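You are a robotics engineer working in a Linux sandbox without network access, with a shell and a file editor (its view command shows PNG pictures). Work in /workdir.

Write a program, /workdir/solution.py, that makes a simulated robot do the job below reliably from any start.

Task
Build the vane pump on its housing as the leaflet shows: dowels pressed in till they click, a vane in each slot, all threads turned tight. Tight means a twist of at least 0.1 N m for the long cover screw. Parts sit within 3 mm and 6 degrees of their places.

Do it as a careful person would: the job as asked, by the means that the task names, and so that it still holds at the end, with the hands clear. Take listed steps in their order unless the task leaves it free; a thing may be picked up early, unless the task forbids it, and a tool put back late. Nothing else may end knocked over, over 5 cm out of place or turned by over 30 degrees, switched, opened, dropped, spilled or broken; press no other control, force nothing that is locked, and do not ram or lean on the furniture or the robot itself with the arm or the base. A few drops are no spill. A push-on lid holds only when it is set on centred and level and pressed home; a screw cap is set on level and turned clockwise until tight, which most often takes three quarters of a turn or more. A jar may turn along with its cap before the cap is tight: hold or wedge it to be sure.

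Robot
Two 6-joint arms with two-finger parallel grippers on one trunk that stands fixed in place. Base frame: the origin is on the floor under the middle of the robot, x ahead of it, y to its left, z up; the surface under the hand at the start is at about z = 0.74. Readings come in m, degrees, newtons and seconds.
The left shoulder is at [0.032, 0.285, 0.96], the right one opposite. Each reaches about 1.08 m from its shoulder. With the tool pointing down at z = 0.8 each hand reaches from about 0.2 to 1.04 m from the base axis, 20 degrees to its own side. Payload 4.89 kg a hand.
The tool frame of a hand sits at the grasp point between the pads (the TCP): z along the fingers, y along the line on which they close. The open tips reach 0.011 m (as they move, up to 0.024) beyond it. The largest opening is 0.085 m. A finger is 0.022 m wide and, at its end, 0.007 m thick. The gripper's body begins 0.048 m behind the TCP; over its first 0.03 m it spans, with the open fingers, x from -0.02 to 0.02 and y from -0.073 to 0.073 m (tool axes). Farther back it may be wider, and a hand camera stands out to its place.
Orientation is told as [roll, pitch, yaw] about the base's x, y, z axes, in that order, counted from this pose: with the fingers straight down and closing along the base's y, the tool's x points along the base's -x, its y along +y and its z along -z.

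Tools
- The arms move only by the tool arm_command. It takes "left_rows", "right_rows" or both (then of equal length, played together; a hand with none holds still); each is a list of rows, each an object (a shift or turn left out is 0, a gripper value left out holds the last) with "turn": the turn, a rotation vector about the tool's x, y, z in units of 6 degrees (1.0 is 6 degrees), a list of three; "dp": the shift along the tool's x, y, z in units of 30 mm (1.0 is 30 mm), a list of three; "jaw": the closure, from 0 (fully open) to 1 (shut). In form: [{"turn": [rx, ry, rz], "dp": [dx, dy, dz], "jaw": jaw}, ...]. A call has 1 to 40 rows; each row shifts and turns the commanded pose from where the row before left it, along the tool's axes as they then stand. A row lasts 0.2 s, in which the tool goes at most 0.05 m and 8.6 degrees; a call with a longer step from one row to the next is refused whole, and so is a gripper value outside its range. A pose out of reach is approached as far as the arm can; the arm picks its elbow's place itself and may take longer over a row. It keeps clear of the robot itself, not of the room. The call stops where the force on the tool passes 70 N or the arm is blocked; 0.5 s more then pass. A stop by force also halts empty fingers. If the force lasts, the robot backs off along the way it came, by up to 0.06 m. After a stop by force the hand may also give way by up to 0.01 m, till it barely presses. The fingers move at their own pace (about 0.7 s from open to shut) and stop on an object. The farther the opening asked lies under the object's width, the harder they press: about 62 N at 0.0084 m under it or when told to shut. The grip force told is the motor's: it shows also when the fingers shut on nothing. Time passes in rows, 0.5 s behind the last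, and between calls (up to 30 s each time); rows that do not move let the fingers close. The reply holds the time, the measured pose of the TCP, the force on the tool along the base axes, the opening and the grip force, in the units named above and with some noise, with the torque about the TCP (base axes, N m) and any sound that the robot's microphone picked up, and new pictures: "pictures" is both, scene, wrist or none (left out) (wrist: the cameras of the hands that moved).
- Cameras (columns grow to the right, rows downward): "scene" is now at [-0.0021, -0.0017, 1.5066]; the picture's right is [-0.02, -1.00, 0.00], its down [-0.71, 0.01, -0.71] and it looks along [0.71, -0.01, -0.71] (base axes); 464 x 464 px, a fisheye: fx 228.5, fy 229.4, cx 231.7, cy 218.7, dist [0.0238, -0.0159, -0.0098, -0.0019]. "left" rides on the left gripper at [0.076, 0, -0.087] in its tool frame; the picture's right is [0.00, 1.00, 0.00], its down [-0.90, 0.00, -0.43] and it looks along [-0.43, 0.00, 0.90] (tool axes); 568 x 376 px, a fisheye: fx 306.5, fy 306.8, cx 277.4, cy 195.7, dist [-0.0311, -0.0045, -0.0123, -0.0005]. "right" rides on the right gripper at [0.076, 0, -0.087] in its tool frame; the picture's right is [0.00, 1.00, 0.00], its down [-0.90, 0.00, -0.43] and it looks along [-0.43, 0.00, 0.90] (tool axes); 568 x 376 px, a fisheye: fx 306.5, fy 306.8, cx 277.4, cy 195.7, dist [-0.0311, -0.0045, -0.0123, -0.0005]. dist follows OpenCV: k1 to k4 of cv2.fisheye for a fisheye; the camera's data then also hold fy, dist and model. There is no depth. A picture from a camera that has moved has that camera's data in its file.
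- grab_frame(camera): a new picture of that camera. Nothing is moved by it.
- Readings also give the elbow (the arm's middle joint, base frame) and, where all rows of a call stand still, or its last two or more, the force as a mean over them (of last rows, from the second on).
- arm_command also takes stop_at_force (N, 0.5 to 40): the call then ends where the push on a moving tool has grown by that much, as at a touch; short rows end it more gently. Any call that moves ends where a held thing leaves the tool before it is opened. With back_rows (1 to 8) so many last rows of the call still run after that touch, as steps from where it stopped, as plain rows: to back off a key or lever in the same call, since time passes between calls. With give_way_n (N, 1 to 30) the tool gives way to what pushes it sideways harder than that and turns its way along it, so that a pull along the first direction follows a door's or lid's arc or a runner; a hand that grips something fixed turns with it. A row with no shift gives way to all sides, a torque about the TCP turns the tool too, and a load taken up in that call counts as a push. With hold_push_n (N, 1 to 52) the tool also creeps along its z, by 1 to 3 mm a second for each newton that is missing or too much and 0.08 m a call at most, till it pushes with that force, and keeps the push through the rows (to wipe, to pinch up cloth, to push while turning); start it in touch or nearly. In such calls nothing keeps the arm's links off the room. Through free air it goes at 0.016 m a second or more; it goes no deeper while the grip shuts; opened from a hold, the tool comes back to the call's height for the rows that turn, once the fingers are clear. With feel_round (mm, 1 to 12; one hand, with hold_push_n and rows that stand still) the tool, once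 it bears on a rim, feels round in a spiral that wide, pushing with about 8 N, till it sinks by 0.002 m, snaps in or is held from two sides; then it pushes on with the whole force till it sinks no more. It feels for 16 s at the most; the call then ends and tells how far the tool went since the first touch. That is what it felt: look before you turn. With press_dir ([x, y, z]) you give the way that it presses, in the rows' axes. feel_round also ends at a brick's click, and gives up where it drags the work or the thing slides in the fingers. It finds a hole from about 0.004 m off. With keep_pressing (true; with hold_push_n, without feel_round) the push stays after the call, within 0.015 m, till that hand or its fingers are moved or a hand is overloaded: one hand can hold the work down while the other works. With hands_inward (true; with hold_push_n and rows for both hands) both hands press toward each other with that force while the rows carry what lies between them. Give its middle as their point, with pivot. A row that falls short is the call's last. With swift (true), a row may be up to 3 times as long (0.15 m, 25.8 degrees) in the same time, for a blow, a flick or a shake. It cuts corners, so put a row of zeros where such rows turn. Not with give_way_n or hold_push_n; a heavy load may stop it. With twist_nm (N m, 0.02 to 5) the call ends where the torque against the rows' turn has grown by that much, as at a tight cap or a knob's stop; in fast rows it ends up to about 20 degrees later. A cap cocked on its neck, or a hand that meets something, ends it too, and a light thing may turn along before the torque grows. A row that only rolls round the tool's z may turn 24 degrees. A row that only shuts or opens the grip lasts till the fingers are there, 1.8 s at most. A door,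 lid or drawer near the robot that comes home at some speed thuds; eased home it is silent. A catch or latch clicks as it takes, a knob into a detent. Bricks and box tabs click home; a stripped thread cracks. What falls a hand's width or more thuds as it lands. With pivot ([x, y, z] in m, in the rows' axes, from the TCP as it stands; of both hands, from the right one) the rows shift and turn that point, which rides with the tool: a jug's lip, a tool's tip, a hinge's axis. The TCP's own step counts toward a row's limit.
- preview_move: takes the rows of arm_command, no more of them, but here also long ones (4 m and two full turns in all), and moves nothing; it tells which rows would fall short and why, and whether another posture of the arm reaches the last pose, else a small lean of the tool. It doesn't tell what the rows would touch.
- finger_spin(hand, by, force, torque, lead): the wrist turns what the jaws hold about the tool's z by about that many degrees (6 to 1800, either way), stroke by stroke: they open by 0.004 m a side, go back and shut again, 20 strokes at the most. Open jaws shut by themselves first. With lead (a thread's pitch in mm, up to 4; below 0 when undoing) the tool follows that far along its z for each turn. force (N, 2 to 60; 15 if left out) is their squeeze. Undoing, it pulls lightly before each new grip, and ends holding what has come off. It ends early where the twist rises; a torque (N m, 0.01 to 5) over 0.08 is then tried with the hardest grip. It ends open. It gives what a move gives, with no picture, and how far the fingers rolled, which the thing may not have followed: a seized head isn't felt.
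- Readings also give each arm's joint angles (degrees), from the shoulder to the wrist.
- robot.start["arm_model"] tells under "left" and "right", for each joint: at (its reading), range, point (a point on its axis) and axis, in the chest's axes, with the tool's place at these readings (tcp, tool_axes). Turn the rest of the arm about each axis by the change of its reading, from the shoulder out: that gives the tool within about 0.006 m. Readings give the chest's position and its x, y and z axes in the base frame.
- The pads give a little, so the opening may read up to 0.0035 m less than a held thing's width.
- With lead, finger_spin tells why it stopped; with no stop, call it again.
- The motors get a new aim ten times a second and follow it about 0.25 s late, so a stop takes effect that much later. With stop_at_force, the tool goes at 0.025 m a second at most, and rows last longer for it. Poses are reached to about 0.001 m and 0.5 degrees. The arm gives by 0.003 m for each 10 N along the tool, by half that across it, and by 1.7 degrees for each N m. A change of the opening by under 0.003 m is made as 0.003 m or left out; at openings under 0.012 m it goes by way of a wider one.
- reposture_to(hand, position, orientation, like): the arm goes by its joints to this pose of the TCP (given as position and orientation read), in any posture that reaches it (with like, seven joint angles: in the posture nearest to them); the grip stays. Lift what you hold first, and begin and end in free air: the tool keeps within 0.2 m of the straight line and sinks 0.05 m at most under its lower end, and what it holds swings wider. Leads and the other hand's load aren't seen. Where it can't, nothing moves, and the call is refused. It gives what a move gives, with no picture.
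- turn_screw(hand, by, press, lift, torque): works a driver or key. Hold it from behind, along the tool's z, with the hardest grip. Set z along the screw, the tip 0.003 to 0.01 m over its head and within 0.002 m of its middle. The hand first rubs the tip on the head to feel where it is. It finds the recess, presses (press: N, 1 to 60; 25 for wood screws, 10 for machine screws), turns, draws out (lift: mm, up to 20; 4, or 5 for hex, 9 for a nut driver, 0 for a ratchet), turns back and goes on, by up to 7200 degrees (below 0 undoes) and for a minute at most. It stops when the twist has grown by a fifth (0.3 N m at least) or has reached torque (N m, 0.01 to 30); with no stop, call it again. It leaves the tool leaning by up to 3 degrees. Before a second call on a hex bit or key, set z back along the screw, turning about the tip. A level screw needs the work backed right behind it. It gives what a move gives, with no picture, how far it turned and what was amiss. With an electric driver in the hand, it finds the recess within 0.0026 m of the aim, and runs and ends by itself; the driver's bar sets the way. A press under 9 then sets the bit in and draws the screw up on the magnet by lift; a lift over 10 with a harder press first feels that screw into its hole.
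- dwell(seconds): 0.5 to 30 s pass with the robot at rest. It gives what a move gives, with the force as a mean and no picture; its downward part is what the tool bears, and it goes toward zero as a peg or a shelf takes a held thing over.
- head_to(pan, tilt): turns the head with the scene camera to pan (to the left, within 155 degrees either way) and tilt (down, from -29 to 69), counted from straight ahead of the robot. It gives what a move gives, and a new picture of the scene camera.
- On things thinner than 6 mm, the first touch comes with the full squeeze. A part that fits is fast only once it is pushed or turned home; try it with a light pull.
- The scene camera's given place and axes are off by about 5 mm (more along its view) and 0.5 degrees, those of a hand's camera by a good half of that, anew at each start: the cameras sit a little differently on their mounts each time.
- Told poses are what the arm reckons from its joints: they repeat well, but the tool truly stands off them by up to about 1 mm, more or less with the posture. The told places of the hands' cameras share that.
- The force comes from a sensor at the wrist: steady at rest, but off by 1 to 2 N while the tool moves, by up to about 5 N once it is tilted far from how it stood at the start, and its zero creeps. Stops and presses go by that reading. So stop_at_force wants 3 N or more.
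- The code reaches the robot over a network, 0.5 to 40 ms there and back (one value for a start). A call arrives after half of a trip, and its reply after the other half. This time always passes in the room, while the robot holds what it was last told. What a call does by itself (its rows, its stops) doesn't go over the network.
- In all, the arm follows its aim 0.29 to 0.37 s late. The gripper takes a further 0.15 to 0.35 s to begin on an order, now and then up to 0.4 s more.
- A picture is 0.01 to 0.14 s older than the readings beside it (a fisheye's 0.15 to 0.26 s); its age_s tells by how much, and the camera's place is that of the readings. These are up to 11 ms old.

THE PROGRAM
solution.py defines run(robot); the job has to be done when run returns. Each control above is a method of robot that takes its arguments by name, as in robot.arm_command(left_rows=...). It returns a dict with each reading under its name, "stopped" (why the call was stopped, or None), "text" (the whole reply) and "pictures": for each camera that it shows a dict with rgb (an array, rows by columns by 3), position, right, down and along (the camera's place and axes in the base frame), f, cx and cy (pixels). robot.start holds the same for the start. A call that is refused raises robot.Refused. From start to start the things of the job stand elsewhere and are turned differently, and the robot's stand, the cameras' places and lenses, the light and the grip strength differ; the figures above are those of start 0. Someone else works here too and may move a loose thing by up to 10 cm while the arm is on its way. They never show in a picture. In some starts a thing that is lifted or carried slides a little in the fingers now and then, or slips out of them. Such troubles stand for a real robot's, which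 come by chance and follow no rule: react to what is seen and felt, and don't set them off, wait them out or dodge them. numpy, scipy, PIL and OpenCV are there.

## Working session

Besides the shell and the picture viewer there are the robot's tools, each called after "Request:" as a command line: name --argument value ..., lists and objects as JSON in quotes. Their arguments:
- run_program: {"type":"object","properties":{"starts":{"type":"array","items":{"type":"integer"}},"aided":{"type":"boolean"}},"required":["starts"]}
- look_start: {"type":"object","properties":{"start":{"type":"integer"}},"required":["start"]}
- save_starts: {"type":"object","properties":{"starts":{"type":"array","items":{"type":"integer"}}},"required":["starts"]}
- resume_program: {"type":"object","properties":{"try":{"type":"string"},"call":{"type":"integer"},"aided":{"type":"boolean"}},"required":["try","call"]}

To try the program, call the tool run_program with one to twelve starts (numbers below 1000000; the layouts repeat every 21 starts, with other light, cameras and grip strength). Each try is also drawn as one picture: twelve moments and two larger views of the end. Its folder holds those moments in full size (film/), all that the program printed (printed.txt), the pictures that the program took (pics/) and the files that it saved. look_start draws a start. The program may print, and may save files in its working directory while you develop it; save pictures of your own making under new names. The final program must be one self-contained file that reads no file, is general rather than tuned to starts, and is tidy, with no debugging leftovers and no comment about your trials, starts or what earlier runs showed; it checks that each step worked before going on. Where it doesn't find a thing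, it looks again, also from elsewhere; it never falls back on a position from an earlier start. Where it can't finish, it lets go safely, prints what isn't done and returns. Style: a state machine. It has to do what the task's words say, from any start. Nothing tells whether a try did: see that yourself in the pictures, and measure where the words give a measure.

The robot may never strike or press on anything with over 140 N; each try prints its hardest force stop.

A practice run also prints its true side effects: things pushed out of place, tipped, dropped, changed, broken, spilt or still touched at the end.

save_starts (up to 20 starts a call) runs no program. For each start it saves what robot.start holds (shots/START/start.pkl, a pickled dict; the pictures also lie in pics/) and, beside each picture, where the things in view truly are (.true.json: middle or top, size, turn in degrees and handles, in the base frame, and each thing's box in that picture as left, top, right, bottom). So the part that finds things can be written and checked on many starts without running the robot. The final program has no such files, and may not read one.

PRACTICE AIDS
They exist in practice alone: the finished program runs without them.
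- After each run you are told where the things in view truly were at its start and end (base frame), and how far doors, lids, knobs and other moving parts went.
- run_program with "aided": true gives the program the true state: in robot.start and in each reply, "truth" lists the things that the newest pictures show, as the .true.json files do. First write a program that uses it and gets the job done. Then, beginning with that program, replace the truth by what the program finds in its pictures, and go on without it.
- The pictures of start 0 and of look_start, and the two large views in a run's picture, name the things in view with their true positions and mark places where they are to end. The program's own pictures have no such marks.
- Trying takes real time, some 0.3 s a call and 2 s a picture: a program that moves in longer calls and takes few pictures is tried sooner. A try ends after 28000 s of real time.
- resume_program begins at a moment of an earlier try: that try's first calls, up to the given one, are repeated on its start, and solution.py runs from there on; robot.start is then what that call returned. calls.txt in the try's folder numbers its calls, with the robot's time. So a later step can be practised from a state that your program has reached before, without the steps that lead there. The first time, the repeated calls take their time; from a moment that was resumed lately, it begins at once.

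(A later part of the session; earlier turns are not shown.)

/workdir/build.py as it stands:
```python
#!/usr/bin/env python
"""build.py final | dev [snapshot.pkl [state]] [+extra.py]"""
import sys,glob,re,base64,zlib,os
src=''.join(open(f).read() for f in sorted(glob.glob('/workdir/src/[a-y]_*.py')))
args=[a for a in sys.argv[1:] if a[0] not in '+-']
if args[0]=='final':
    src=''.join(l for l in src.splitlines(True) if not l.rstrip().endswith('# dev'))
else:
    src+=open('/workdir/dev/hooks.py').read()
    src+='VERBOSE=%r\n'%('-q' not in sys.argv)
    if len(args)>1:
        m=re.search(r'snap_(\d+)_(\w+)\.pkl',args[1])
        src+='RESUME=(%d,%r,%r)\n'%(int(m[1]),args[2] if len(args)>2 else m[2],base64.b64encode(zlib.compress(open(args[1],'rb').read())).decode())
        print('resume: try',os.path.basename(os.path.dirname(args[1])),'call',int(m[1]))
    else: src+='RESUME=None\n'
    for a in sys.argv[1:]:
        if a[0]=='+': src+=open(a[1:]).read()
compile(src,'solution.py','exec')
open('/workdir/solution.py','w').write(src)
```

```bash
cd /workdir; head -32 runs/050_start36/log.txt | cut -c1-190; ./build.py dev -q
```

```text
 421 #-1  == set_screw  t=0 cpu=1
 421 #-1     plan right take (870.7 -369.2 810.6 y-49.8 l0.0) put (673.1 -86.0 840.6 y39.0 l0.0)
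 423 #0      locate screw rack (870.4 -349.1 740.0 y90.0 l0.0) moved [ 0.15  0.2  -0.11] sup 1.00 seen 1.00
 425 #1      locate screw (869.3 -368.4 744.0 y90.0 l0.0) moved [ 0.73  1.16 -0.  ] sup 0.77 seen 0.56
 426 #1      settle 0 miss 0.44 [-0.39  0.08  0.61 -0.   -0.1  -0.06]
 428 #1      gripped screw opening 10.8 63.3 N off [-0.03  0.    0.31 -0.    0.   -0.  ] F [-0.3  0.4  0. ]
 431 #2      pump [-0.39 -0.02  0.18] sup 0.87 seen 0.75
 431 #9      in hand screw 5.9 0.74 of [0.14 0.22 0.14 0.29 0.   0.12 0.  ]
 433 #16     in hand screw 12.3 0.67 of [0.22 0.21 0.24 0.29 0.26 0.29 0.35]
 438 #16  !! set_screw: the screw has shifted in the fingers
 438 #16  == recover  t=767 cpu=1
 438 #16  == find_stray  t=767 cpu=1
 444 #30        lies 1: 0 (681 -200 740 y-0) 0.84; 0 (682 -200 740 y-0) 0.83; 180 (689 -199 740 y-0) 0.40 truth []
 450 #32        lies 2: 0 (681 -201 740 y-0) 0.55; 180 (681 -201 740 y-0) 0.41; 0 (682 -203 740 y0) 0.38 truth []
 456 #34        lies 3: 180 (634 -103 747 y0) 0.21; 87 (631 -90 747 y-91) 0.14; 180 (636 -105 747 y0) 0.13 truth []
 462 #39        lies 4: 0 (653 -97 747 y-0) 0.22; 180 (667 -100 773 y-0) 0.21; 0 (658 -102 773 y0) 0.15 truth []
 468 #41        lies 5: 0 (858 -320 772 y0) 0.06; 87 (856 -330 772 y-104) 0.03; 87 (856 -330 772 y78) -0.01 truth []
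 468 #41     FOUND screw 0.0 [ 681.4 -200.6  764.4] yaw -0 host None truth []
 468 #41  == set_screw  t=835 cpu=11
 468 #41     plan right take (681.4 -200.6 806.5 y-0.0 l0.0) put (673.2 -86.4 840.6 y44.1 l0.0)
 470 #42     locate screw (682.3 -200.0 739.9 y-0.0 l0.0) moved [0.87 0.63 0.  ] sup 0.84 seen 0.95
 472 #43     locate screw (682.0 -199.5 739.9 y-0.0 l0.0) moved [-0.25  0.51  0.  ] sup 0.86 seen 0.97
 474 #43     settle 1 miss 0.55 [-0.4   0.17 -0.19 -0.2  -0.2  -0.2 ]
 476 #43     gripped screw opening 10.8 64.3 N off [-0.3  -0.    0.41 -0.   -0.2  -0.  ] F [-0.1 -0.2  0. ]
 479 #44     pump [-0.2  -0.04 -0.12] sup 0.91 seen 0.73
 479 #51     in hand screw -0.6 0.77 of [0.77 0.53 0.73 0.57 0.62 0.53 0.53]
 481 #58     in hand screw 3.9 0.77 of [0.82 0.68 0.87 0.72 0.82 0.79 0.83]
 483 #58     settle 1 miss 0.16 [-0.02 -0.01 -0.6   0.1   0.1  -0.09]
 484 #58     over [ 0.26 -0.32  6.   -0.1   0.1  -0.01] F [0.3 0.  1. ] open 10.8
 484 #58     over [ 0.26 -0.32  6.   -0.1   0.1  -0.01] F [0.3 0.  1. ] open 10.8
 486 #58  == tighten  t=866 cpu=12
 486 #58     plan right take (850.3 -469.0 948.6 y0.0 l0.0) put (666.5 -12.4 1030.6 y29.0 l0.0)
```

Request:
run_program --starts '[20,41]'

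```text
start 20: the program ran to its end; ended at 1117 s after 573 calls; force stops 0; side effects: none; picture: runs/051_start20/film.png
truly, at the start (base frame, m): vane pump housing middle [0.929, 0.07, 0.757], turned 4.0 degrees; lip seal middle [0.748, 0.187, 0.744], turned 177.0 degrees; bronze port plate middle [0.78, 0.059, 0.744], turned -132.0 degrees; cam ring middle [0.787, -0.112, 0.75], turned 170.0 degrees; slotted rotor middle [0.804, 0.278, 0.761], turned 86.0 degrees; carbon vane middle [0.84, -0.23, 0.754], turned 0.0 degrees; carbon vane middle [0.84, -0.27, 0.754], turned 0.0 degrees; carbon vane middle [0.84, -0.31, 0.754], turned 0.0 degrees; carbon vane middle [0.88, -0.23, 0.754], turned 0.0 degrees; carbon vane middle [0.88, -0.27, 0.754], turned 0.0 degrees; carbon vane middle [0.88, -0.31, 0.754], turned 0.0 degrees; vane pump cover middle [0.724, -0.318, 0.752], turned 39.0 degrees; stepped dowel middle [0.87, 0.208, 0.776], turned -90.0 degrees; stepped dowel middle [0.87, 0.174, 0.776], turned -90.0 degrees; long cover screw middle [0.87, -0.38, 0.768], turned -90.0 degrees; long cover screw middle [0.87, -0.42, 0.768], turned -90.0 degrees
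truly, at the end (base frame, m): vane pump housing middle [0.672, -0.049, 0.757], turned -91.0 degrees; bronze port plate middle [0.671, -0.049, 0.778], turned -91.0 degrees; cam ring middle [0.672, -0.049, 0.792], turned -90.0 degrees; vane pump cover middle [0.672, -0.05, 0.814], turned 89.0 degrees; stepped dowel middle [0.655, -0.083, 0.787], turned -105.0 degrees; long cover screw middle [0.675, -0.086, 0.792], turned -75.0 degrees; long cover screw middle [0.668, -0.012, 0.792], turned -29.0 degrees; electric cross screwdriver middle [0.853, -0.52, 0.899], turned 0.0 degrees; way bar (green end pushed in: it drives in; red: o middle [0.852, -0.525, 0.848], slid to 0.005 (shut -0.005, open 0.005); electric cross screwdriver shaft middle [0.85, -0.52, 0.795], turned to -4475.8 degrees (shut 0.0, open 360.0)
truly, parts that move: electric cross screwdriver shaft turns from 0 (shut) to 360 (open) degrees: 0 at the start, -4475.8 to 0 on the way, -4475.8 at the end; way bar (green end pushed in: it drives in; red: o slides from -5 (shut) to 5 (open) mm: 5 at the start, 5 to 5 on the way, 5 at the end
move_housing: the housing has left the fingers
set_screw: the screw has shifted in the fingers
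The pump is built.

start 41: the program ran to its end; ended at 1001 s after 528 calls; force stops 0; side effects: none; picture: runs/051_start41/film.png
truly, at the start (base frame, m): vane pump housing middle [0.929, 0.07, 0.757], turned 4.0 degrees; lip seal middle [0.748, 0.187, 0.744], turned 177.0 degrees; bronze port plate middle [0.78, 0.059, 0.744], turned -132.0 degrees; cam ring middle [0.787, -0.112, 0.75], turned 170.0 degrees; slotted rotor middle [0.804, 0.278, 0.761], turned 86.0 degrees; carbon vane middle [0.84, -0.23, 0.754], turned 0.0 degrees; carbon vane middle [0.84, -0.27, 0.754], turned 0.0 degrees; carbon vane middle [0.84, -0.31, 0.754], turned 0.0 degrees; carbon vane middle [0.88, -0.23, 0.754], turned 0.0 degrees; carbon vane middle [0.88, -0.27, 0.754], turned 0.0 degrees; carbon vane middle [0.88, -0.31, 0.754], turned 0.0 degrees; vane pump cover middle [0.724, -0.318, 0.752], turned 39.0 degrees; stepped dowel middle [0.87, 0.208, 0.776], turned -90.0 degrees; stepped dowel middle [0.87, 0.174, 0.776], turned -90.0 degrees; long cover screw middle [0.87, -0.38, 0.768], turned -90.0 degrees; long cover screw middle [0.87, -0.42, 0.768], turned -90.0 degrees
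truly, at the end (base frame, m): vane pump housing middle [0.67, -0.05, 0.757], turned -91.0 degrees; bronze port plate middle [0.67, -0.05, 0.778], turned -91.0 degrees; cam ring middle [0.67, -0.05, 0.792], turned -91.0 degrees; slotted rotor middle [0.67, -0.05, 0.788], turned 87.0 degrees; carbon vane middle [0.657, -0.057, 0.792], turned 28.0 degrees; carbon vane middle [0.657, -0.042, 0.792], turned -33.0 degrees; carbon vane middle [0.669, -0.066, 0.792], turned 87.0 degrees; carbon vane middle [0.671, -0.035, 0.792], turned -93.0 degrees; carbon vane middle [0.682, -0.058, 0.792], turned 147.0 degrees; carbon vane middle [0.683, -0.043, 0.792], turned 27.0 degrees; vane pump cover middle [0.67, -0.05, 0.814], turned 88.0 degrees; stepped dowel middle [0.687, -0.016, 0.787], turned -106.0 degrees; stepped dowel middle [0.653, -0.084, 0.787], turned -106.0 degrees; long cover screw middle [0.673, -0.087, 0.792], turned -82.0 degrees; long cover screw middle [0.667, -0.013, 0.792], turned -37.0 degrees; electric cross screwdriver middle [0.853, -0.522, 0.899], turned 1.0 degrees
truly, parts that move: electric cross screwdriver shaft turns from 0 (shut) to 360 (open) degrees: 0 at the start, 0 to 0 on the way, 0 at the end; way bar (green end pushed in: it drives in; red: o slides from -5 (shut) to 5 (open) mm: 5 at the start, 5 to 5 on the way, 5 at the end
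The pump is built.
```

```bash
cd /workdir; grep -B9 -A22 'has shifted' runs/051_start20/log.txt | cut -c1-190 | grep -v settle; grep -h 'FOUND\|lies \|turn to' runs/051_start41/log.txt | cut -c1-200; grep -h 'FOUND\|lies \|turn to' runs/051_start20/log.txt | head -9 | cut -c1-200
```

```text
 489 #240 == set_screw  t=902 cpu=134
 489 #240    plan right take (869.8 -419.4 810.6 y-49.9 l0.0) put (668.5 -12.8 840.6 y39.0 l0.0)
 491 #241    locate screw rack (869.9 -399.9 739.9 y89.8 l0.0) moved [-0.44 -0.11 -0.2 ] sup 0.97 seen 1.00
 493 #242    locate screw (869.0 -419.8 744.0 y89.8 l0.0) moved [0.03 0.82 0.  ] sup 0.82 seen 0.56
 497 #242    gripped screw opening 10.7 64.2 N off [ 0.2  -0.   -0.19 -0.   -0.1  -0.  ] F [0.1 0.2 0.4]
 500 #243    pump [-0.62  0.11  0.3 ] sup 0.95 seen 0.73
 500 #250    in hand screw 6.3 0.74 of [0.   0.14 0.   0.16 0.   0.   0.12]
 502 #257    in hand screw 12.2 0.64 of [0.28 0.28 0.19 0.24 0.24 0.21 0.3 ]
 507 #257 !! set_screw: the screw has shifted in the fingers
 507 #257 == recover  t=937 cpu=135
 507 #257 == find_stray  t=937 cpu=135
 514 #269       lies 3: 0 (681 102 740 y0) 0.88; 0 (682 99 740 y0) 0.54; 180 (680 99 740 y0) 0.48 truth []
 520 #271       lies 4: 0 (680 101 740 y0) 0.64; 180 (681 101 740 y0) 0.50; 0 (684 102 740 y0) 0.29 truth []
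 520 #271    FOUND screw 0.0 [680.1 101.1 764.5] yaw 0 host None truth []
 520 #271 == set_screw  t=970 cpu=142
 520 #271    plan left take (680.1 101.1 806.6 y-20.0 l0.0) put (668.4 -12.1 840.6 y-50.7 l0.0)
 522 #272    locate screw (681.4 101.8 740.0 y0.0 l0.0) moved [ 1.33  0.7  -0.  ] sup 0.66 seen 0.95
 524 #273    locate screw (681.0 101.5 740.0 y0.0 l0.0) moved [-0.39 -0.32 -0.  ] sup 0.80 seen 0.97
 527 #273    gripped screw opening 10.7 64.2 N off [ 0.39 -0.    0.09 -0.   -0.2  -0.  ] F [ 0.2 -0.4  0.4]
 530 #274    pump [-0.23 -0.55  0.03] sup 0.90 seen 0.73
 530 #281    in hand screw 2.2 0.78 of [0.7  0.84 0.8  0.66 0.74 0.69 0.68]
 532 #288    in hand screw 12.2 0.69 of [0.62 0.74 0.72 0.59 0.72 0.76 0.78]
 534 #288    over [-0.17 -0.18  5.78  0.13  0.06 -0.25] F [ 0.3 -0.1  0.8] open 10.7
 534 #288    over [-0.17 -0.18  5.78  0.13  0.06 -0.25] F [ 0.3 -0.1  0.8] open 10.7
 536 #288 == tighten  t=1000 cpu=142
 536 #288    plan right take (848.5 -520.2 948.6 y0.0 l0.0) put (675.0 -86.0 1030.6 y14.3 l0.0)
 539 #289    locate driver (849.9 -521.6 746.0 y-1.0 l0.0) moved [ 1.34 -1.37 -0.97] sup 0.99 seen 0.71
 541 #290    locate driver (849.8 -521.7 746.1 y-1.0 l0.0) moved [-0.08 -0.12 -0.07] sup 1.00 seen 0.71
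  99 #38        lies 1: 90 (804 278 740 y176) 0.62; 141 (799 279 740 y-8) 0.51; 141 (801 278 740 y173) 0.46 truth []
 105 #39        lies 2: 90 (804 276 740 y177) 0.38; 51 (812 277 740 y109) 0.28; 90 (804 278 740 y-171) 0.27 truth []
 111 #39        lies 3: 90 (805 287 740 y177) 0.30; 90 (805 288 740 y176) 0.29; 90 (817 278 740 y-4) 0.29 truth []
 117 #40        lies 4: 90 (804 278 740 y176) 0.67; 90 (804 278 740 y176) 0.66; 90 (803 279 740 y5) 0.32 truth []
 117 #40     FOUND toppled rotor 90.0 [804.  278.4 760.7] yaw 176 host None truth []
 117 #40     turn to 0.0 by 12.0 left take (764.3 281.4 770.7 y-4.2 l44.0) put (768.7 345.0 805.4 y30.0 l46.0)
 101 #39        lies 1: 90 (803 278 740 y176) 0.72; 141 (811 277 740 y-8) 0.49; 90 (803 279 740 y1) 0.48 truth []
 107 #40        lies 2: 90 (803 278 740 y176) 0.64; 90 (804 278 740 y177) 0.63; 90 (804 278 740 y-4) 0.42 truth []
 107 #40     FOUND toppled rotor 90.0 [803.4 278.2 760.7] yaw 176 host None truth []
 107 #40     turn to 0.0 by 12.0 left take (763.6 281.2 770.7 y-4.3 l44.0) put (768.7 345.0 805.4 y30.0 l46.0)
 514 #269       lies 3: 0 (681 102 740 y0) 0.88; 0 (682 99 740 y0) 0.54; 180 (680 99 740 y0) 0.48 truth []
 520 #271       lies 4: 0 (680 101 740 y0) 0.64; 180 (681 101 740 y0) 0.50; 0 (684 102 740 y0) 0.29 truth []
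 520 #271    FOUND screw 0.0 [680.1 101.1 764.5] yaw 0 host None truth []
```

```bash
cd /workdir; ls; ls runs | tail -8; wc -l src/*.py; cat build.py
```

```text
build.py
dev
pics
runs
shots
solution.py
src
src_old1
src_old2
src_old3
start0
tools
view
049_start31
049_start32
049_start35
049_start36
049_start38
050_start36
051_start20
051_start41
   131 src/a_geometry.py
   195 src/b_shapes.py
   231 src/c_vision.py
   231 src/d_hand.py
   171 src/e_bench.py
   186 src/f_finding.py
   471 src/g_handling.py
   483 src/h_job.py
  2099 total
#!/usr/bin/env python
"""build.py final | dev [snapshot.pkl [state]] [+extra.py]"""
import sys,glob,re,base64,zlib,os
src=''.join(open(f).read() for f in sorted(glob.glob('/workdir/src/[a-y]_*.py')))
args=[a for a in sys.argv[1:] if a[0] not in '+-']
if args[0]=='final':
    src=''.join(l for l in src.splitlines(True) if not l.rstrip().endswith('# dev'))
else:
    src+=open('/workdir/dev/hooks.py').read()
    src+='VERBOSE=%r\n'%('-q' not in sys.argv)
    if len(args)>1:
        m=re.search(r'snap_(\d+)_(\w+)\.pkl',args[1])
        src+='RESUME=(%d,%r,%r)\n'%(int(m[1]),args[2] if len(args)>2 else m[2],base64.b64encode(zlib.compress(open(args[1],'rb').read())).decode())
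        print('resume: try',os.path.basename(os.path.dirname(args[1])),'call',int(m[1]))
    else: src+='RESUME=None\n'
    for a in sys.argv[1:]:
        if a[0]=='+': src+=open(a[1:]).read()
compile(src,'solution.py','exec')
open('/workdir/solution.py','w').write(src)
```

```bash
cd /workdir; cat src/g_handling.py
```

```text
# ------------------------------------------------------------------------------------------------ handling parts

@dataclass
class Hold:
    """How a kind of thing is taken between the pads."""
    width: float
    floor: float  # the fingertips' height over its underside
    ceiling: float  # where the gripped stretch ends
    squeeze: float = 10.0  # how far under its width the jaws are sent
    spare: float = 14.0  # how much wider they come to it
    round: bool = False
    turn: float = 0.0  # of the closing line from its y axis
    offsets: tuple = (0.0,)  # of the fingers' middle from its own, across the closing line
    steepest: float = 60.0  # it is built in only from grips that lean less than this

    def grips(self, steepest=90.0):
        """The tool's poses in the thing's frame that take it, each with how much it leans."""
        yaws = range(0, 360, 20) if self.round else (0, 180)
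        pitches = [0] + [sign * pitch for pitch in range(6, 44, 4) for sign in (-1, 1)]
        for offset, yaw, pitch, roll in itertools.product(self.offsets, yaws, pitches, (0,) if self.round else (0, -4, 4)):
            sine, cosine = np.sin(np.radians(abs(pitch))), np.cos(np.radians(pitch))
            from_corner = min(11 * cosine, (self.ceiling - self.floor) * cosine / (2.5 * sine + 1e-9))
            ahead = -np.sign(pitch) * (11 * cosine - from_corner)
            height = self.floor + 11 * sine + self.width / 2 * np.sin(np.radians(abs(roll)))
            tips = pose(yaw=self.turn) @ pose(offset, yaw=yaw) @ pose(ahead, 0, height, 0, pitch, roll) @ DOWN
            if abs(pitch) + 5 * abs(roll) < steepest:
                yield backed(tips, tip_reach(self.width)), abs(pitch) + 5 * abs(roll) + abs(offset)


@dataclass
class SlantHold:
    """How a toppled thing is taken so that it can be set down in another lie."""
    width: float
    stretches: tuple  # along its axis: the point that the pads cover, and the limits that the fingers keep within
    rolls: tuple = (0, -8, 8)  # about its axis
    floor: float = 0.0
    squeeze: float = 10.0
    spare: float = 8.0

    def grips(self, shape, then):
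        """The tool's poses in the thing's frame whose fingertips stay off the ground in both lies, each with its cost."""
        tip, side = tip_reach(self.width), self.width / 2 + 7
        corners = np.array(list(itertools.product((-11, 11), (-side, side), (tip, tip - 38))))
        to_upright = inverse(shape.lie)
        to_then = then.lie @ to_upright
        for (height, lowest, highest), roll, pitch, flip in itertools.product(
                self.stretches, self.rolls, range(-68, 69, 4), (0, 180)):
            orientation = pose(pitch=shape.tilt) @ pose(yaw=roll, pitch=pitch - shape.tilt) @ pose(yaw=flip) @ DOWN
            lean = np.degrees(np.arccos(min(-orientation[2, 2], -(to_then @ orientation)[2, 2])))
            for margin, end in itertools.product(np.arange(6, 0.9, -0.5) if lean < 69 else (), (0, -1, 1)):
                tool = aimed(orientation, carry(shape.lie, (0, 0, height)), (end * (11 - margin), 0, tip - margin))
                here, there, along = (carry(m @ tool, corners)[:, 2] for m in (np.eye(4), to_then, to_upright))
                if min(here.min(), there.min()) > 0.7 and lowest < along.min() and along.max() < highest:
                    yield tool, lean + abs(roll) - 2 * margin
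                    break


ANYWHERE = -np.inf, np.inf
BY_SHAFT = SlantHold(12.0, ((46.0, 40.2, np.inf), (7.0, -np.inf, 17.5)), rolls=(0, -18, 18, -36, 36))
HOLDS = {
    HOUSING: Hold(58.0, 20.0, 34.0, spare=24.0),
    SEAL: Hold(24.0, 2.5, 8.0, round=True, steepest=12.0),
    DOWEL: Hold(8.0, 15.0, 45.0, round=True),
    PLATE: Hold(57.6, 1.8, 8.0, steepest=20.0),
    RING: Hold(57.6, 4.0, 20.0, steepest=20.0),
    ROTOR: Hold(12.0, 40.2, 50.0, round=True),
    VANE: Hold(5.0, 13.0, 20.0, spare=11.0, offsets=(3.0,)),
    COVER: Hold(57.6, 1.8, 10.0, steepest=20.0),
    SCREW: Hold(10.5, 42.0, 49.0, round=True),
    DRIVER: Hold(42.0, 180.0, 220.0, squeeze=20.0, spare=22.0, steepest=1.0),
    ROTOR_TIPPED: BY_SHAFT,
    ROTOR_ON_RIM: BY_SHAFT,
    ROTOR_OVER: BY_SHAFT,
    SEAL_ON_RIM: SlantHold(24.0, ((4.0, *ANYWHERE),)),
    SEAL_OVER: SlantHold(24.0, ((4.0, *ANYWHERE),), rolls=(0,)),
    DOWEL_LYING: SlantHold(8.0, ((39.0, *ANYWHERE), (30.0, *ANYWHERE), (15.0, *ANYWHERE))),
    DOWEL_LEANING: SlantHold(8.0, ((36.0, 20.0, np.inf),), spare=14.0),
    SCREW_LYING: SlantHold(10.5, ((47.0, *ANYWHERE),)),
    SCREW_OVER: SlantHold(5.6, ((12.0, *ANYWHERE),), rolls=(0,)),
    VANE_FLAT: SlantHold(12.0, ((17.0, *ANYWHERE), (10.0, *ANYWHERE)), rolls=(0,)),
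    VANE_ON_EDGE: SlantHold(5.0, ((15.0, *ANYWHERE),), rolls=(0,)),
}
OTHER_HOLDS = [  # to draw a toppled thing, as it lies, away from a neighbour
    *((shape, Hold(41.6, 14.0, 28.0, spare=8.0, steepest=35.0)) for shape in (ROTOR_TIPPED, ROTOR_ON_RIM, ROTOR_OVER)),
    (SCREW_LYING, Hold(5.6, 0.8, 8.0, spare=9.0, offsets=(0.0, -8.0, -16.0), steepest=40.0)),
    (DOWEL_LYING, Hold(8.0, 0.8, 8.0, spare=8.0, offsets=(0.0, 8.0), steepest=40.0)),
    *((shape, Hold(length, floor, floor + 7, spare=7.0, turn=90.0, offsets=(0.0, 8.0, -8.0), steepest=12.0))
      for shape, length, floor in ((DOWEL_LYING, 46.0, 0.8), (SCREW_LYING, 49.0, 0.8), (VANE_FLAT, 20.0, 0.8),
                                   (VANE_ON_EDGE, 20.0, 4.0), (SEAL_ON_RIM, 8.0, 12.0))),
]
CLOSE_LOOKS = ((35, 0, 100), (60, 0, 150), (20, 0, 130), (0, 0, 100), (-20, 0, 130))  # a target, in the tool's frame


@dataclass
class Plan:
    """How a thing gets to a goal."""
    arm: Arm
    hold: Hold
    grip: np.ndarray  # the tool's pose in the thing's frame
    goal: np.ndarray = None


def aimed(orientation, target, spot):
    """The tool's pose of that orientation which has the target at `spot` in its own frame."""
    m = orientation.copy()
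    m[:3, 3] = np.asarray(target) - m[:3, :3] @ spot
    return m


def spiral(attempt, radius):
    """Nothing at the first attempt, then shifts to all sides."""
    return radius * min(attempt, 1) * np.array([np.cos(2.4 * attempt), np.sin(2.4 * attempt), 0.0])


class Workplace:
    """Both arms at the bench: they look at things, take them and put them down."""

    def __init__(self, robot):
        self.robot = robot
        self.arms = [Arm(robot, "left"), Arm(robot, "right")]
        self.bench = Bench()

    def handiest(self, m):
        """The arm that has to stretch least to get over the pose."""
        return min(self.arms, key=lambda arm: arm.stretch_to(m))

    def park(self, arm):
        rest = pose(550.0, 450.0 * arm.side, TABLE + 340) @ DOWN
        if size(step_between(arm.aim, rest)) > 5:
            straight_up = raised(arm.aim, max(rest[2, 3] - arm.aim[2, 3], 0))
            arm.move(*(self.bench.route(arm, rest, arm.opening) or [straight_up, rest]))

    def travel(self, arm, goal, opening=None):
        """Takes the tool to the pose on a clear way, with the other arm out of the way."""
        for other in self.arms:
            if other is not arm:
                self.park(other)
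        stops = self.bench.route(arm, goal, max(arm.opening, opening or 0))
        if stops is None and opening is not None and opening < arm.opening:
            arm.grip(opening)
            stops = self.bench.route(arm, goal, opening)
        if stops is None:
            raise Setback(f"the {arm.hand} arm has no clear way")
        arm.move(*stops, opening=opening)

    def look(self, arm):
        view = arm.look()
        if arm.held:
            arm.held.pose = arm.at @ inverse(arm.held.grip)
        return view

    def in_the_way(self, arm, *ignore):
        """The boxes that may hide something from this arm's camera."""
        held = arm.held.boxes() if arm.held and arm.held not in ignore else []
        return [box.grown(1.5) for box in held] + [box.grown(-0.4) for box in self.bench.boxes(ignore)]

    def vantage(self, arm, target, orientation, spots=CLOSE_LOOKS):
        """The poses that the arm can get to and look at the target from."""
        opening = arm.opening if arm.held else FULL_OPENING
        for spot in spots:
            m = aimed(orientation, target, spot)
            if self.bench.allows(arm, [m], opening, margin=10.0 * arm.calibrated) and self.bench.route(arm, m, opening):
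                yield m

    def views_round(self, m, spots):
        """Pictures of the place from three sides."""
        arm = self.handiest(m)
        heading = arm.posture(pose(*m[:3, 3]) @ DOWN).heading
        views = []
        for turn in (-70, 0, 70):
            orientations = (pose(yaw=heading, pitch=pitch) @ pose(yaw=turn) @ DOWN for pitch in (0, -15, -30))
            tool = next((tool for orientation in orientations for tool in self.vantage(arm, m[:3, 3], orientation, spots)), None)
            if tool is not None:
                self.travel(arm, tool, FULL_OPENING)
                views.append(arm.look())
        return views

    def locate(self, arm, thing, view, within=0.0):
        """Measures a standing thing anew, searching `within` that far for it first."""
        guess = search_near([view], thing.shape, thing.pose, within) if within else thing.pose
        play = ON_TABLE if arm.calibrated else (30.0, 30.0, 5.0, 0.5, 0.5, 30.0)
        match = fit([view], thing.shape, guess, play, (4, 3, 2, 1.5), self.in_the_way(arm, thing))
        trace(f"   locate {thing.shape.name} {show(match.pose)} moved {np.round(step_between(thing.pose, match.pose)[[0, 1, 5]], 2)} sup {match.support:.2f} seen {match.seen:.2f}")  # dev
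        least = 0.57 if thing.shape is SEAL else 0.45 if thing.host else 0.5  # a seal's underside looks half like its face
        if match.support < least or match.seen < 0.25:
            raise thing.missed("is not where it was")
        self.bench.shift(thing, pose(*match.pose[:2, 3], thing.pose[2, 3], yaw_of(match.pose)))

    def plan(self, thing, goals, hold, grips, margin=0.0):
        """The easiest way to get the thing to one of the goals by one of the grips, or None."""
        opening = hold.width + hold.spare
        options, hand, driver = [], hand_balls(opening), self.bench.one(DRIVER)
        for arm, (grip, cost) in itertools.product(self.arms, grips):
            posture = arm.posture(thing.pose @ grip)
            if posture.possible:
                cost += 0.04 * abs(posture.twist) + 0.1 * max(posture.stretch - 740, 0)
                if driver.stands and driver is not thing:  # it stands loosely, and a brush would turn it
                    gaps = driver.boxes()[0].distance(carry(thing.pose @ grip, hand[:, :3])) - hand[:, 3]
                    cost += 0.3 * max(25 - gaps.min(), 0)
                options.append((cost, len(options), arm, grip))
        for _, _, arm, grip in sorted(options):
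            take = thing.pose @ grip
            way = [take, raised(take, 25), raised(take, self.lift_of(thing)), backed(take, 70)]
            if (self.bench.allows(arm, way, opening, [thing], margin)
                    and self.bench.allows(arm, [take], opening, [thing, *self.bench.riders(thing)], margin, [jaw_balls(opening)])):
                goal = self.best_goal(arm, thing, grip, hold.width, goals, spare=1.5)
                if goal is not None:
                    return Plan(arm, hold, grip, goal)
        return None

    def best_goal(self, arm, thing, grip, opening, goals, spare=0.0):
        """That one of the goals which the arm gets to with its wrist turned least, or None."""
        for goal in sorted(goals, key=lambda m: abs(arm.posture(m @ grip).twist)):
            way = [raised(goal @ grip, height) for height in (0, 30, 70)]
            if (all(arm.posture(m).stretch < LONGEST_STRETCH - 3 * spare for m in way)
                    and self.bench.allows(arm, way, opening + 6, [thing], margin=spare - 2.5)):
                return goal
        return None

    @staticmethod
    def depth_of(thing):
        """How deep the thing stands in its rack."""
        return thing.host.shape.height - thing.seat[2, 3] if thing.host else 0.0

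    def lift_of(self, thing):
        return max(self.depth_of(thing) + 20.0, 45.0)

    def take(self, thing, plan):
        """Looks at the thing on the way down to it, grips it and lifts it clear."""
        arm, hold, grip = plan.arm, plan.hold, plan.grip
        self.travel(arm, backed(thing.pose @ grip, 70), hold.width + hold.spare)
        if not thing.shape.tilt:
            self.locate(arm, thing if thing.shape is DRIVER else thing.host or thing, self.look(arm), within=14.0)
            arm.move(raised(thing.pose @ grip, thing.shape.height - hold.floor + 8))
            self.locate(arm, thing, self.look(arm))
        self.grasp(thing, plan)

    def grasp(self, thing, plan):
        arm, hold, grip = plan.arm, plan.hold, plan.grip
        gap = thing.shape.height - hold.floor + 8
        target = thing.pose @ grip
        arm.settle(raised(target, gap), within=0.6)
        if arm.feel(target[:3, 3] - arm.aim[:3, 3], force=6.0, stride=5.0) and arm.at[2, 3] > target[2, 3] + 1.5:
            arm.move(raised(arm.at, gap + 10))
            raise thing.missed("is in the fingers' way")
        off = step_between(target, arm.at) * (1, 0, 1, 0, 1, 0)  # the pads set the rest right
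        arm.grip(hold.width - hold.squeeze)
        trace(f"   gripped {thing.shape.name} opening {arm.opening:.1f} {arm.reply[arm.hand + '_gripper_force']} N off {np.round(off, 2)} F {arm.force}")  # dev
        if not -4.0 < arm.opening - hold.width < (3.5 if thing.shape is DRIVER else 1.5):
            arm.grip(hold.width + hold.spare)
            arm.move(raised(arm.at, gap + 10))
            raise thing.missed("is not between the fingers")
        thing.hold, thing.grip, thing.girth, arm.held = hold, nudged(grip, off), arm.opening, thing
        thing.misses = thing.searches = 0
        arm.move(raised(arm.aim, self.lift_of(thing)), stride=15.0)

    def check_grip(self, arm, view):
        """Notes it if the held thing has slid down between the pads. False if it has shifted in some other way."""
        thing = arm.held
        same_girth = abs(arm.opening - thing.girth) < 1.2
        if thing.shape is VANE:  # the fingers hide it
            return same_girth
        boxes = self.in_the_way(arm, thing)
        drops = np.arange(0, 14, 2.0)
        matches = [fit([view], thing.shape, raised(thing.pose, -drop), (0.3, 0.3, 1.0, 0.3, 0.3, 0.3), (2, 1.5), boxes)
                   for drop in drops]
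        best = max(matches, key=lambda match: match.support)
        slide = thing.pose[2, 3] - best.pose[2, 3]
        trace(f"   in hand {thing.shape.name} {slide:.1f} {best.seen:.2f} of {np.round([m.support for m in matches], 2)}")  # dev
        slight = 0.8 < slide <= 3.0 and best.support > 0.85 and best.seen > 0.8
        if slight or slide > 3.0 and best.support > max(matches[0].support + 0.25, 0.6) and best.seen > 0.2:
            trace(f"   ?? SLID {thing.shape.name} {slide:.1f}")  # dev
            thing.pose, thing.grip = best.pose, inverse(best.pose) @ arm.at
        return same_girth and (best.support > 0.3 or best.seen < 0.2)

    @staticmethod
    def over(arm, goal):
        """How far the held thing still is over the goal."""
        step = step_between(goal, arm.at @ inverse(arm.held.grip))
        trace(f"   over {np.round(step, 2)} F {arm.force} open {arm.opening:.1f}")  # dev
        return step[2]

    def lower(self, arm, goal, entry, rest, force, feel_round=None):
        """Feels the held thing in till it is `rest` over the goal, trying round about where it catches. `entry` is
        how high over the goal it first meets what it goes into."""
        for attempt in range(7):
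            arm.settle(raised(shifted(goal, spiral(attempt, 0.8)), entry + 3) @ arm.held.grip)
            arm.feel((0, 0, rest - entry - 4.5), force=min(force, 6.0), stride=1.5)
            if self.over(arm, goal) > rest + 2.0:
                self.check_grip(arm, self.look(arm))
            left = self.over(arm, goal)
            if left > rest + 1.0:
                arm.press(force, feel_round)
                left = self.over(arm, goal)
            if left < rest + 1.6:
                return
            arm.move(raised(arm.aim, entry + 3 - left), stride=5.0)
        arm.move(raised(arm.aim, 25), stride=10.0)
        raise Setback(f"the {arm.held.shape.name} does not go in")

    def release(self, arm, m, widen):
        """Lets go of the held thing, which then stands at that pose, and draws the fingers off it."""
        thing = arm.held
        thing.grip, arm.held = None, None
        self.bench.shift(thing, m)
        arm.grip(arm.opening + widen)
        arm.move(raised(arm.aim, max(thing.shape.height - thing.hold.floor + 15, 45)), stride=15.0)

    def set_down(self, arm, goal):
        """Stands the held thing on the bench."""
        thing = arm.held
        self.travel(arm, raised(goal, 60) @ thing.grip)
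        arm.feel((0, 0, -65), force=5.0, stride=2.5)
        if self.over(arm, goal) > 7.0:
            arm.move(raised(goal, 60) @ thing.grip, stride=15.0)
            self.bench.rule_out(goal, thing.shape.radius)
            raise Setback(f"something lies where the {thing.shape.name} was to go")
        thing.host = None
        self.release(arm, goal, max(thing.hold.spare, 11.0))

    def shed(self, arm):
        """Lets go, low over a free place, of a thing that sits askew in the fingers, and wipes them off it."""
        thing = arm.held
        opening = min(2 * thing.shape.radius + 24, FULL_OPENING)
        for spot in self.handy_spots(thing, thing.shape):
            low = aimed(arm.upright_at(spot), spot[:3, 3], (0, 0, tip_reach(opening) + 1.5))
            wipe = shifted(low, 30 * low[:3, 0])
            if self.bench.allows(arm, [raised(low, 90), low, wipe], opening):
                self.travel(arm, raised(low, 90))
                arm.feel((0, 0, -90))
                thing.pose, arm.held = spot, None
                thing.stray()
                arm.grip(opening)
                arm.feel(low[:3, 3] - raised(arm.aim, 0.5)[:3, 3], force=4.0)
                arm.move(shifted(arm.aim, 30 * low[:3, 0]), raised(wipe, 70), stride=8.0)
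                return

    def handy_spots(self, thing, shape, keep_free=None):
        """Free places on the bench in easy reach for the thing to rest as that shape, the best first."""
        candidates = [pose(x, y, TABLE, yaw) for x, y, yaw
                      in itertools.product(range(660, 880, 20), range(-420, 421, 20), range(0, 180, 30))
                      if keep_free is None or apart(pose(x, y), keep_free) > 110 + shape.radius]
        spots = self.bench.spots(shape, candidates, [thing])
        spots.sort(key=lambda spot: apart(spot[1], thing.pose) / 10 - min(spot[0], 40 if shape.radius > 30 else 70))
        handy = (m for _, m in spots if self.handiest(m).stretch_to(m) < LONGEST_STRETCH - 30)
        return [alike for m in itertools.islice(handy, 12) for alike in (m, m @ pose(yaw=180))]

    def put_back(self, arm):
        """Puts the held thing back into its rack, or stands it on the bench."""
        thing = arm.held
        goals = turned_alike(thing.shape, thing.host.pose @ thing.seat) if thing.host else self.handy_spots(thing, thing.shape)
        goal = self.best_goal(arm, thing, thing.grip, thing.hold.width, goals)
        if goal is None:
            raise Setback(f"there is no place to put the {thing.shape.name}")
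        if thing.host is None:
            return self.set_down(arm, goal)
        thing.seat = inverse(thing.host.pose) @ goal
        self.travel(arm, raised(goal, self.lift_of(thing)) @ thing.grip)
        view = self.look(arm)
        self.check_grip(arm, view)
        if view.frame[2, 2] < -0.7:  # the camera looks down on the rack
            with contextlib.suppress(Setback):
                self.locate(arm, thing.host, view)
        goal = thing.host.pose @ thing.seat
        self.lower(arm, goal, self.depth_of(thing), 0.0, 6.0)
        self.release(arm, goal, max(thing.hold.spare, 11.0))

    def draw_near(self, thing, keep_free=None):
        """Brings a thing that is hard to grip where it lies, or in the way, to a better place."""
        hold = HOLDS[thing.shape]
        plan = self.plan(thing, self.handy_spots(thing, thing.shape, keep_free), hold, hold.grips())
        if plan:
            self.take(thing, plan)
            self.set_down(plan.arm, plan.goal)
        elif keep_free is not None or not self.make_room(thing):
            self.drag(thing)

    def make_room(self, thing):
        """Moves a loose neighbour that crowds the thing out of the fingers' way. False if there is none."""
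        def gap(other):
            return min(box.distance(thing.pose[:3, 3]) for box in other.boxes()) - thing.shape.radius

        loose = [other for other in self.bench.things
                 if other.shape in LOOSE[1:] and other is not thing and other.host is None and other.stands]
        for other in sorted(loose, key=gap):
            if gap(other) < 25 and other.pose[2, 3] > thing.pose[2, 3] - 3:
                self.draw_near(other, keep_free=thing.pose)
                return True
        return False

    def drag(self, thing):
        """Sets a corner of the shut fingertips into the middle of a thing that no grip reaches, and pulls it in."""
        arm = self.handiest(thing.pose)
        ways = [shifted(thing.pose, (x, y, 0)) for x in range(-120, 1, 10) for y in range(-100, 101, 10)]
        free = {tuple(np.round(m[:2, 3] - thing.pose[:2, 3], -1)) for _, m in self.bench.spots(thing.shape, ways, [thing])}
        pulls = [np.array([x, y, 0.0]) for x, y in free
                 if all(tuple(np.round(np.array([x, y]) * share, -1)) in free for share in np.linspace(0.2, 1, 9))]
        pulls.sort(key=lambda pull: arm.stretch_to(shifted(thing.pose, pull)) + 0.3 * size(pull))
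        corners = np.array([(x, y, tip_reach(0)) for x in (-11, 11) for y in (-7, 7)])
        heading = arm.posture(thing.pose @ DOWN).heading
        for pull, pitch, turn in itertools.product(pulls[:12], range(20, 52, 4), (45, -45, 0, 90, -90)):
            orientation = pose(yaw=heading, pitch=-pitch) @ DOWN @ pose(yaw=turn)
            corner = corners[carry(orientation, corners)[:, 2].argmin()]
            hook = aimed(orientation, carry(thing.pose, (0, 0, thing.shape.height)), corner)
            way = [raised(hook, 50), raised(hook, -6)] + [shifted(raised(hook, -6), share * pull) for share in (0.5, 1)]
            if size(pull) > 15 and self.bench.allows(arm, way, 0.0, [thing]):
                break
        else:
            raise Setback(f"the {thing.shape.name} is out of reach")
        trace(f"   drag {arm.hand} by {pull} pitch {pitch} turn {turn}")  # dev
        hook = inverse(thing.pose) @ hook
        self.travel(arm, raised(thing.pose @ hook, 50), 0.0)
        self.locate(arm, thing, self.look(arm), within=14.0)
        arm.move(raised(thing.pose @ hook, 8))
        arm.feel((0, 0, -14), force=8.0, stride=1.5)
        arm.move(shifted(arm.aim, pull), stride=4.0)
        self.bench.shift(thing, shifted(thing.pose, pull))
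        arm.move(raised(arm.aim, 56), stride=15.0)
        self.locate(arm, thing, self.look(arm), within=25.0)

    def touch(self, arm, point, above):
        """Sets the shut fingertips down over the point; tells how far over it they meet something."""
        heading = arm.posture(pose(*point) @ DOWN).heading
        yaws = [yaw_of(arm.aim @ DOWN)] + [heading + turn for turn in (0, 45, -45, 90, -90)]
        hovers = [aimed(pose(yaw=yaw) @ DOWN, point, (0, 0, tip_reach(0) + above)) for yaw in yaws]
        hover = next((m for m in hovers if self.bench.allows(arm, [m, raised(m, 2 - above)], 0.0, margin=-0.5)), hovers[1])
        self.travel(arm, raised(hover, 10), 0.0)
        arm.settle(hover, within=0.6)
        arm.feel((0, 0, -above - 4), force=4.0, stride=1.2)
        return self.tips_over(arm, point)

    @staticmethod
    def tips_over(arm, point):
        trace(f"   tips over {np.round(carry(arm.at, (0, 0, tip_reach(0))) - point, 2)} {arm.force}")  # dev
        return arm.at[2, 3] - tip_reach(0) - point[2]

    def calibrate_on(self, arm, thing):
        """Finds how the hand's camera sits, from views all round a wide part, and the hand's height by touching it."""
        height = thing.shape.face[0, 2]
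        heading = arm.posture(thing.pose @ DOWN).heading
        views = []
        arm.grip(FULL_OPENING)
        for turn, spot in ((0, (0, 0, 190)), (0, (-20, 0, 100)), (0, (45, 0, 130)), (-45, (0, -50, 170)),
                           (-90, (30, 25, 90)), (45, (0, 50, 170)), (90, (30, -25, 90)), (150, (20, 0, 110))):
            for m in self.vantage(arm, carry(thing.pose, (0, 0, height)), pose(yaw=heading + turn) @ DOWN, [spot]):
                self.travel(arm, m)
                views.append(arm.look())
                if len(views) == 1:
                    self.locate(arm, thing, views[0], within=25.0)
        boxes = self.in_the_way(arm, thing)
        match = find_mount(views, thing.shape, thing.pose, boxes) if len(views) > 3 else None
        trace(f"   {arm.hand} on {thing.shape.name} first {np.round(arm.mount, 2)} support {match and match.support} views {len(views)}")  # dev
        if not match or match.support < 0.7:
            arm.mount[:] = 0
            raise Setback(f"the {arm.hand} camera's views of the {thing.shape.name} disagree")
        self.bench.shift(thing, pose(*match.pose[:2, 3], TABLE, yaw_of(match.pose)))
        arm.calibrated = True
        end = min((thing.pose @ pose(x, 0, height) for x in (-34, 34)), key=arm.stretch_to)
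        error = self.touch(arm, end[:3, 3], 8.0)
        arm.move(raised(arm.aim, 30))
        if abs(error) > 3:
            arm.calibrated = False
            raise Setback(f"the {thing.shape.name} is not under the fingers")
        arm.correct_level(error)
        for view in views:
            view.told = raised(view.told, -error)
        match = fit(views, thing.shape, thing.pose, (5, 5, 0.1, 0.2, 0.2, 5), (3, 2, 1.5), boxes, calibrate=True)
        trace(f"   {arm.hand} mount {np.round(arm.mount, 2)} level {error:.2f} {show(match.pose)} support {match.support:.2f}")  # dev
        trace("      " + " ".join(str(np.round(step_between(match.pose, _fit([view], thing.shape, match.pose, boxes=boxes).pose)[:2], 2)) for view in views))  # dev
```

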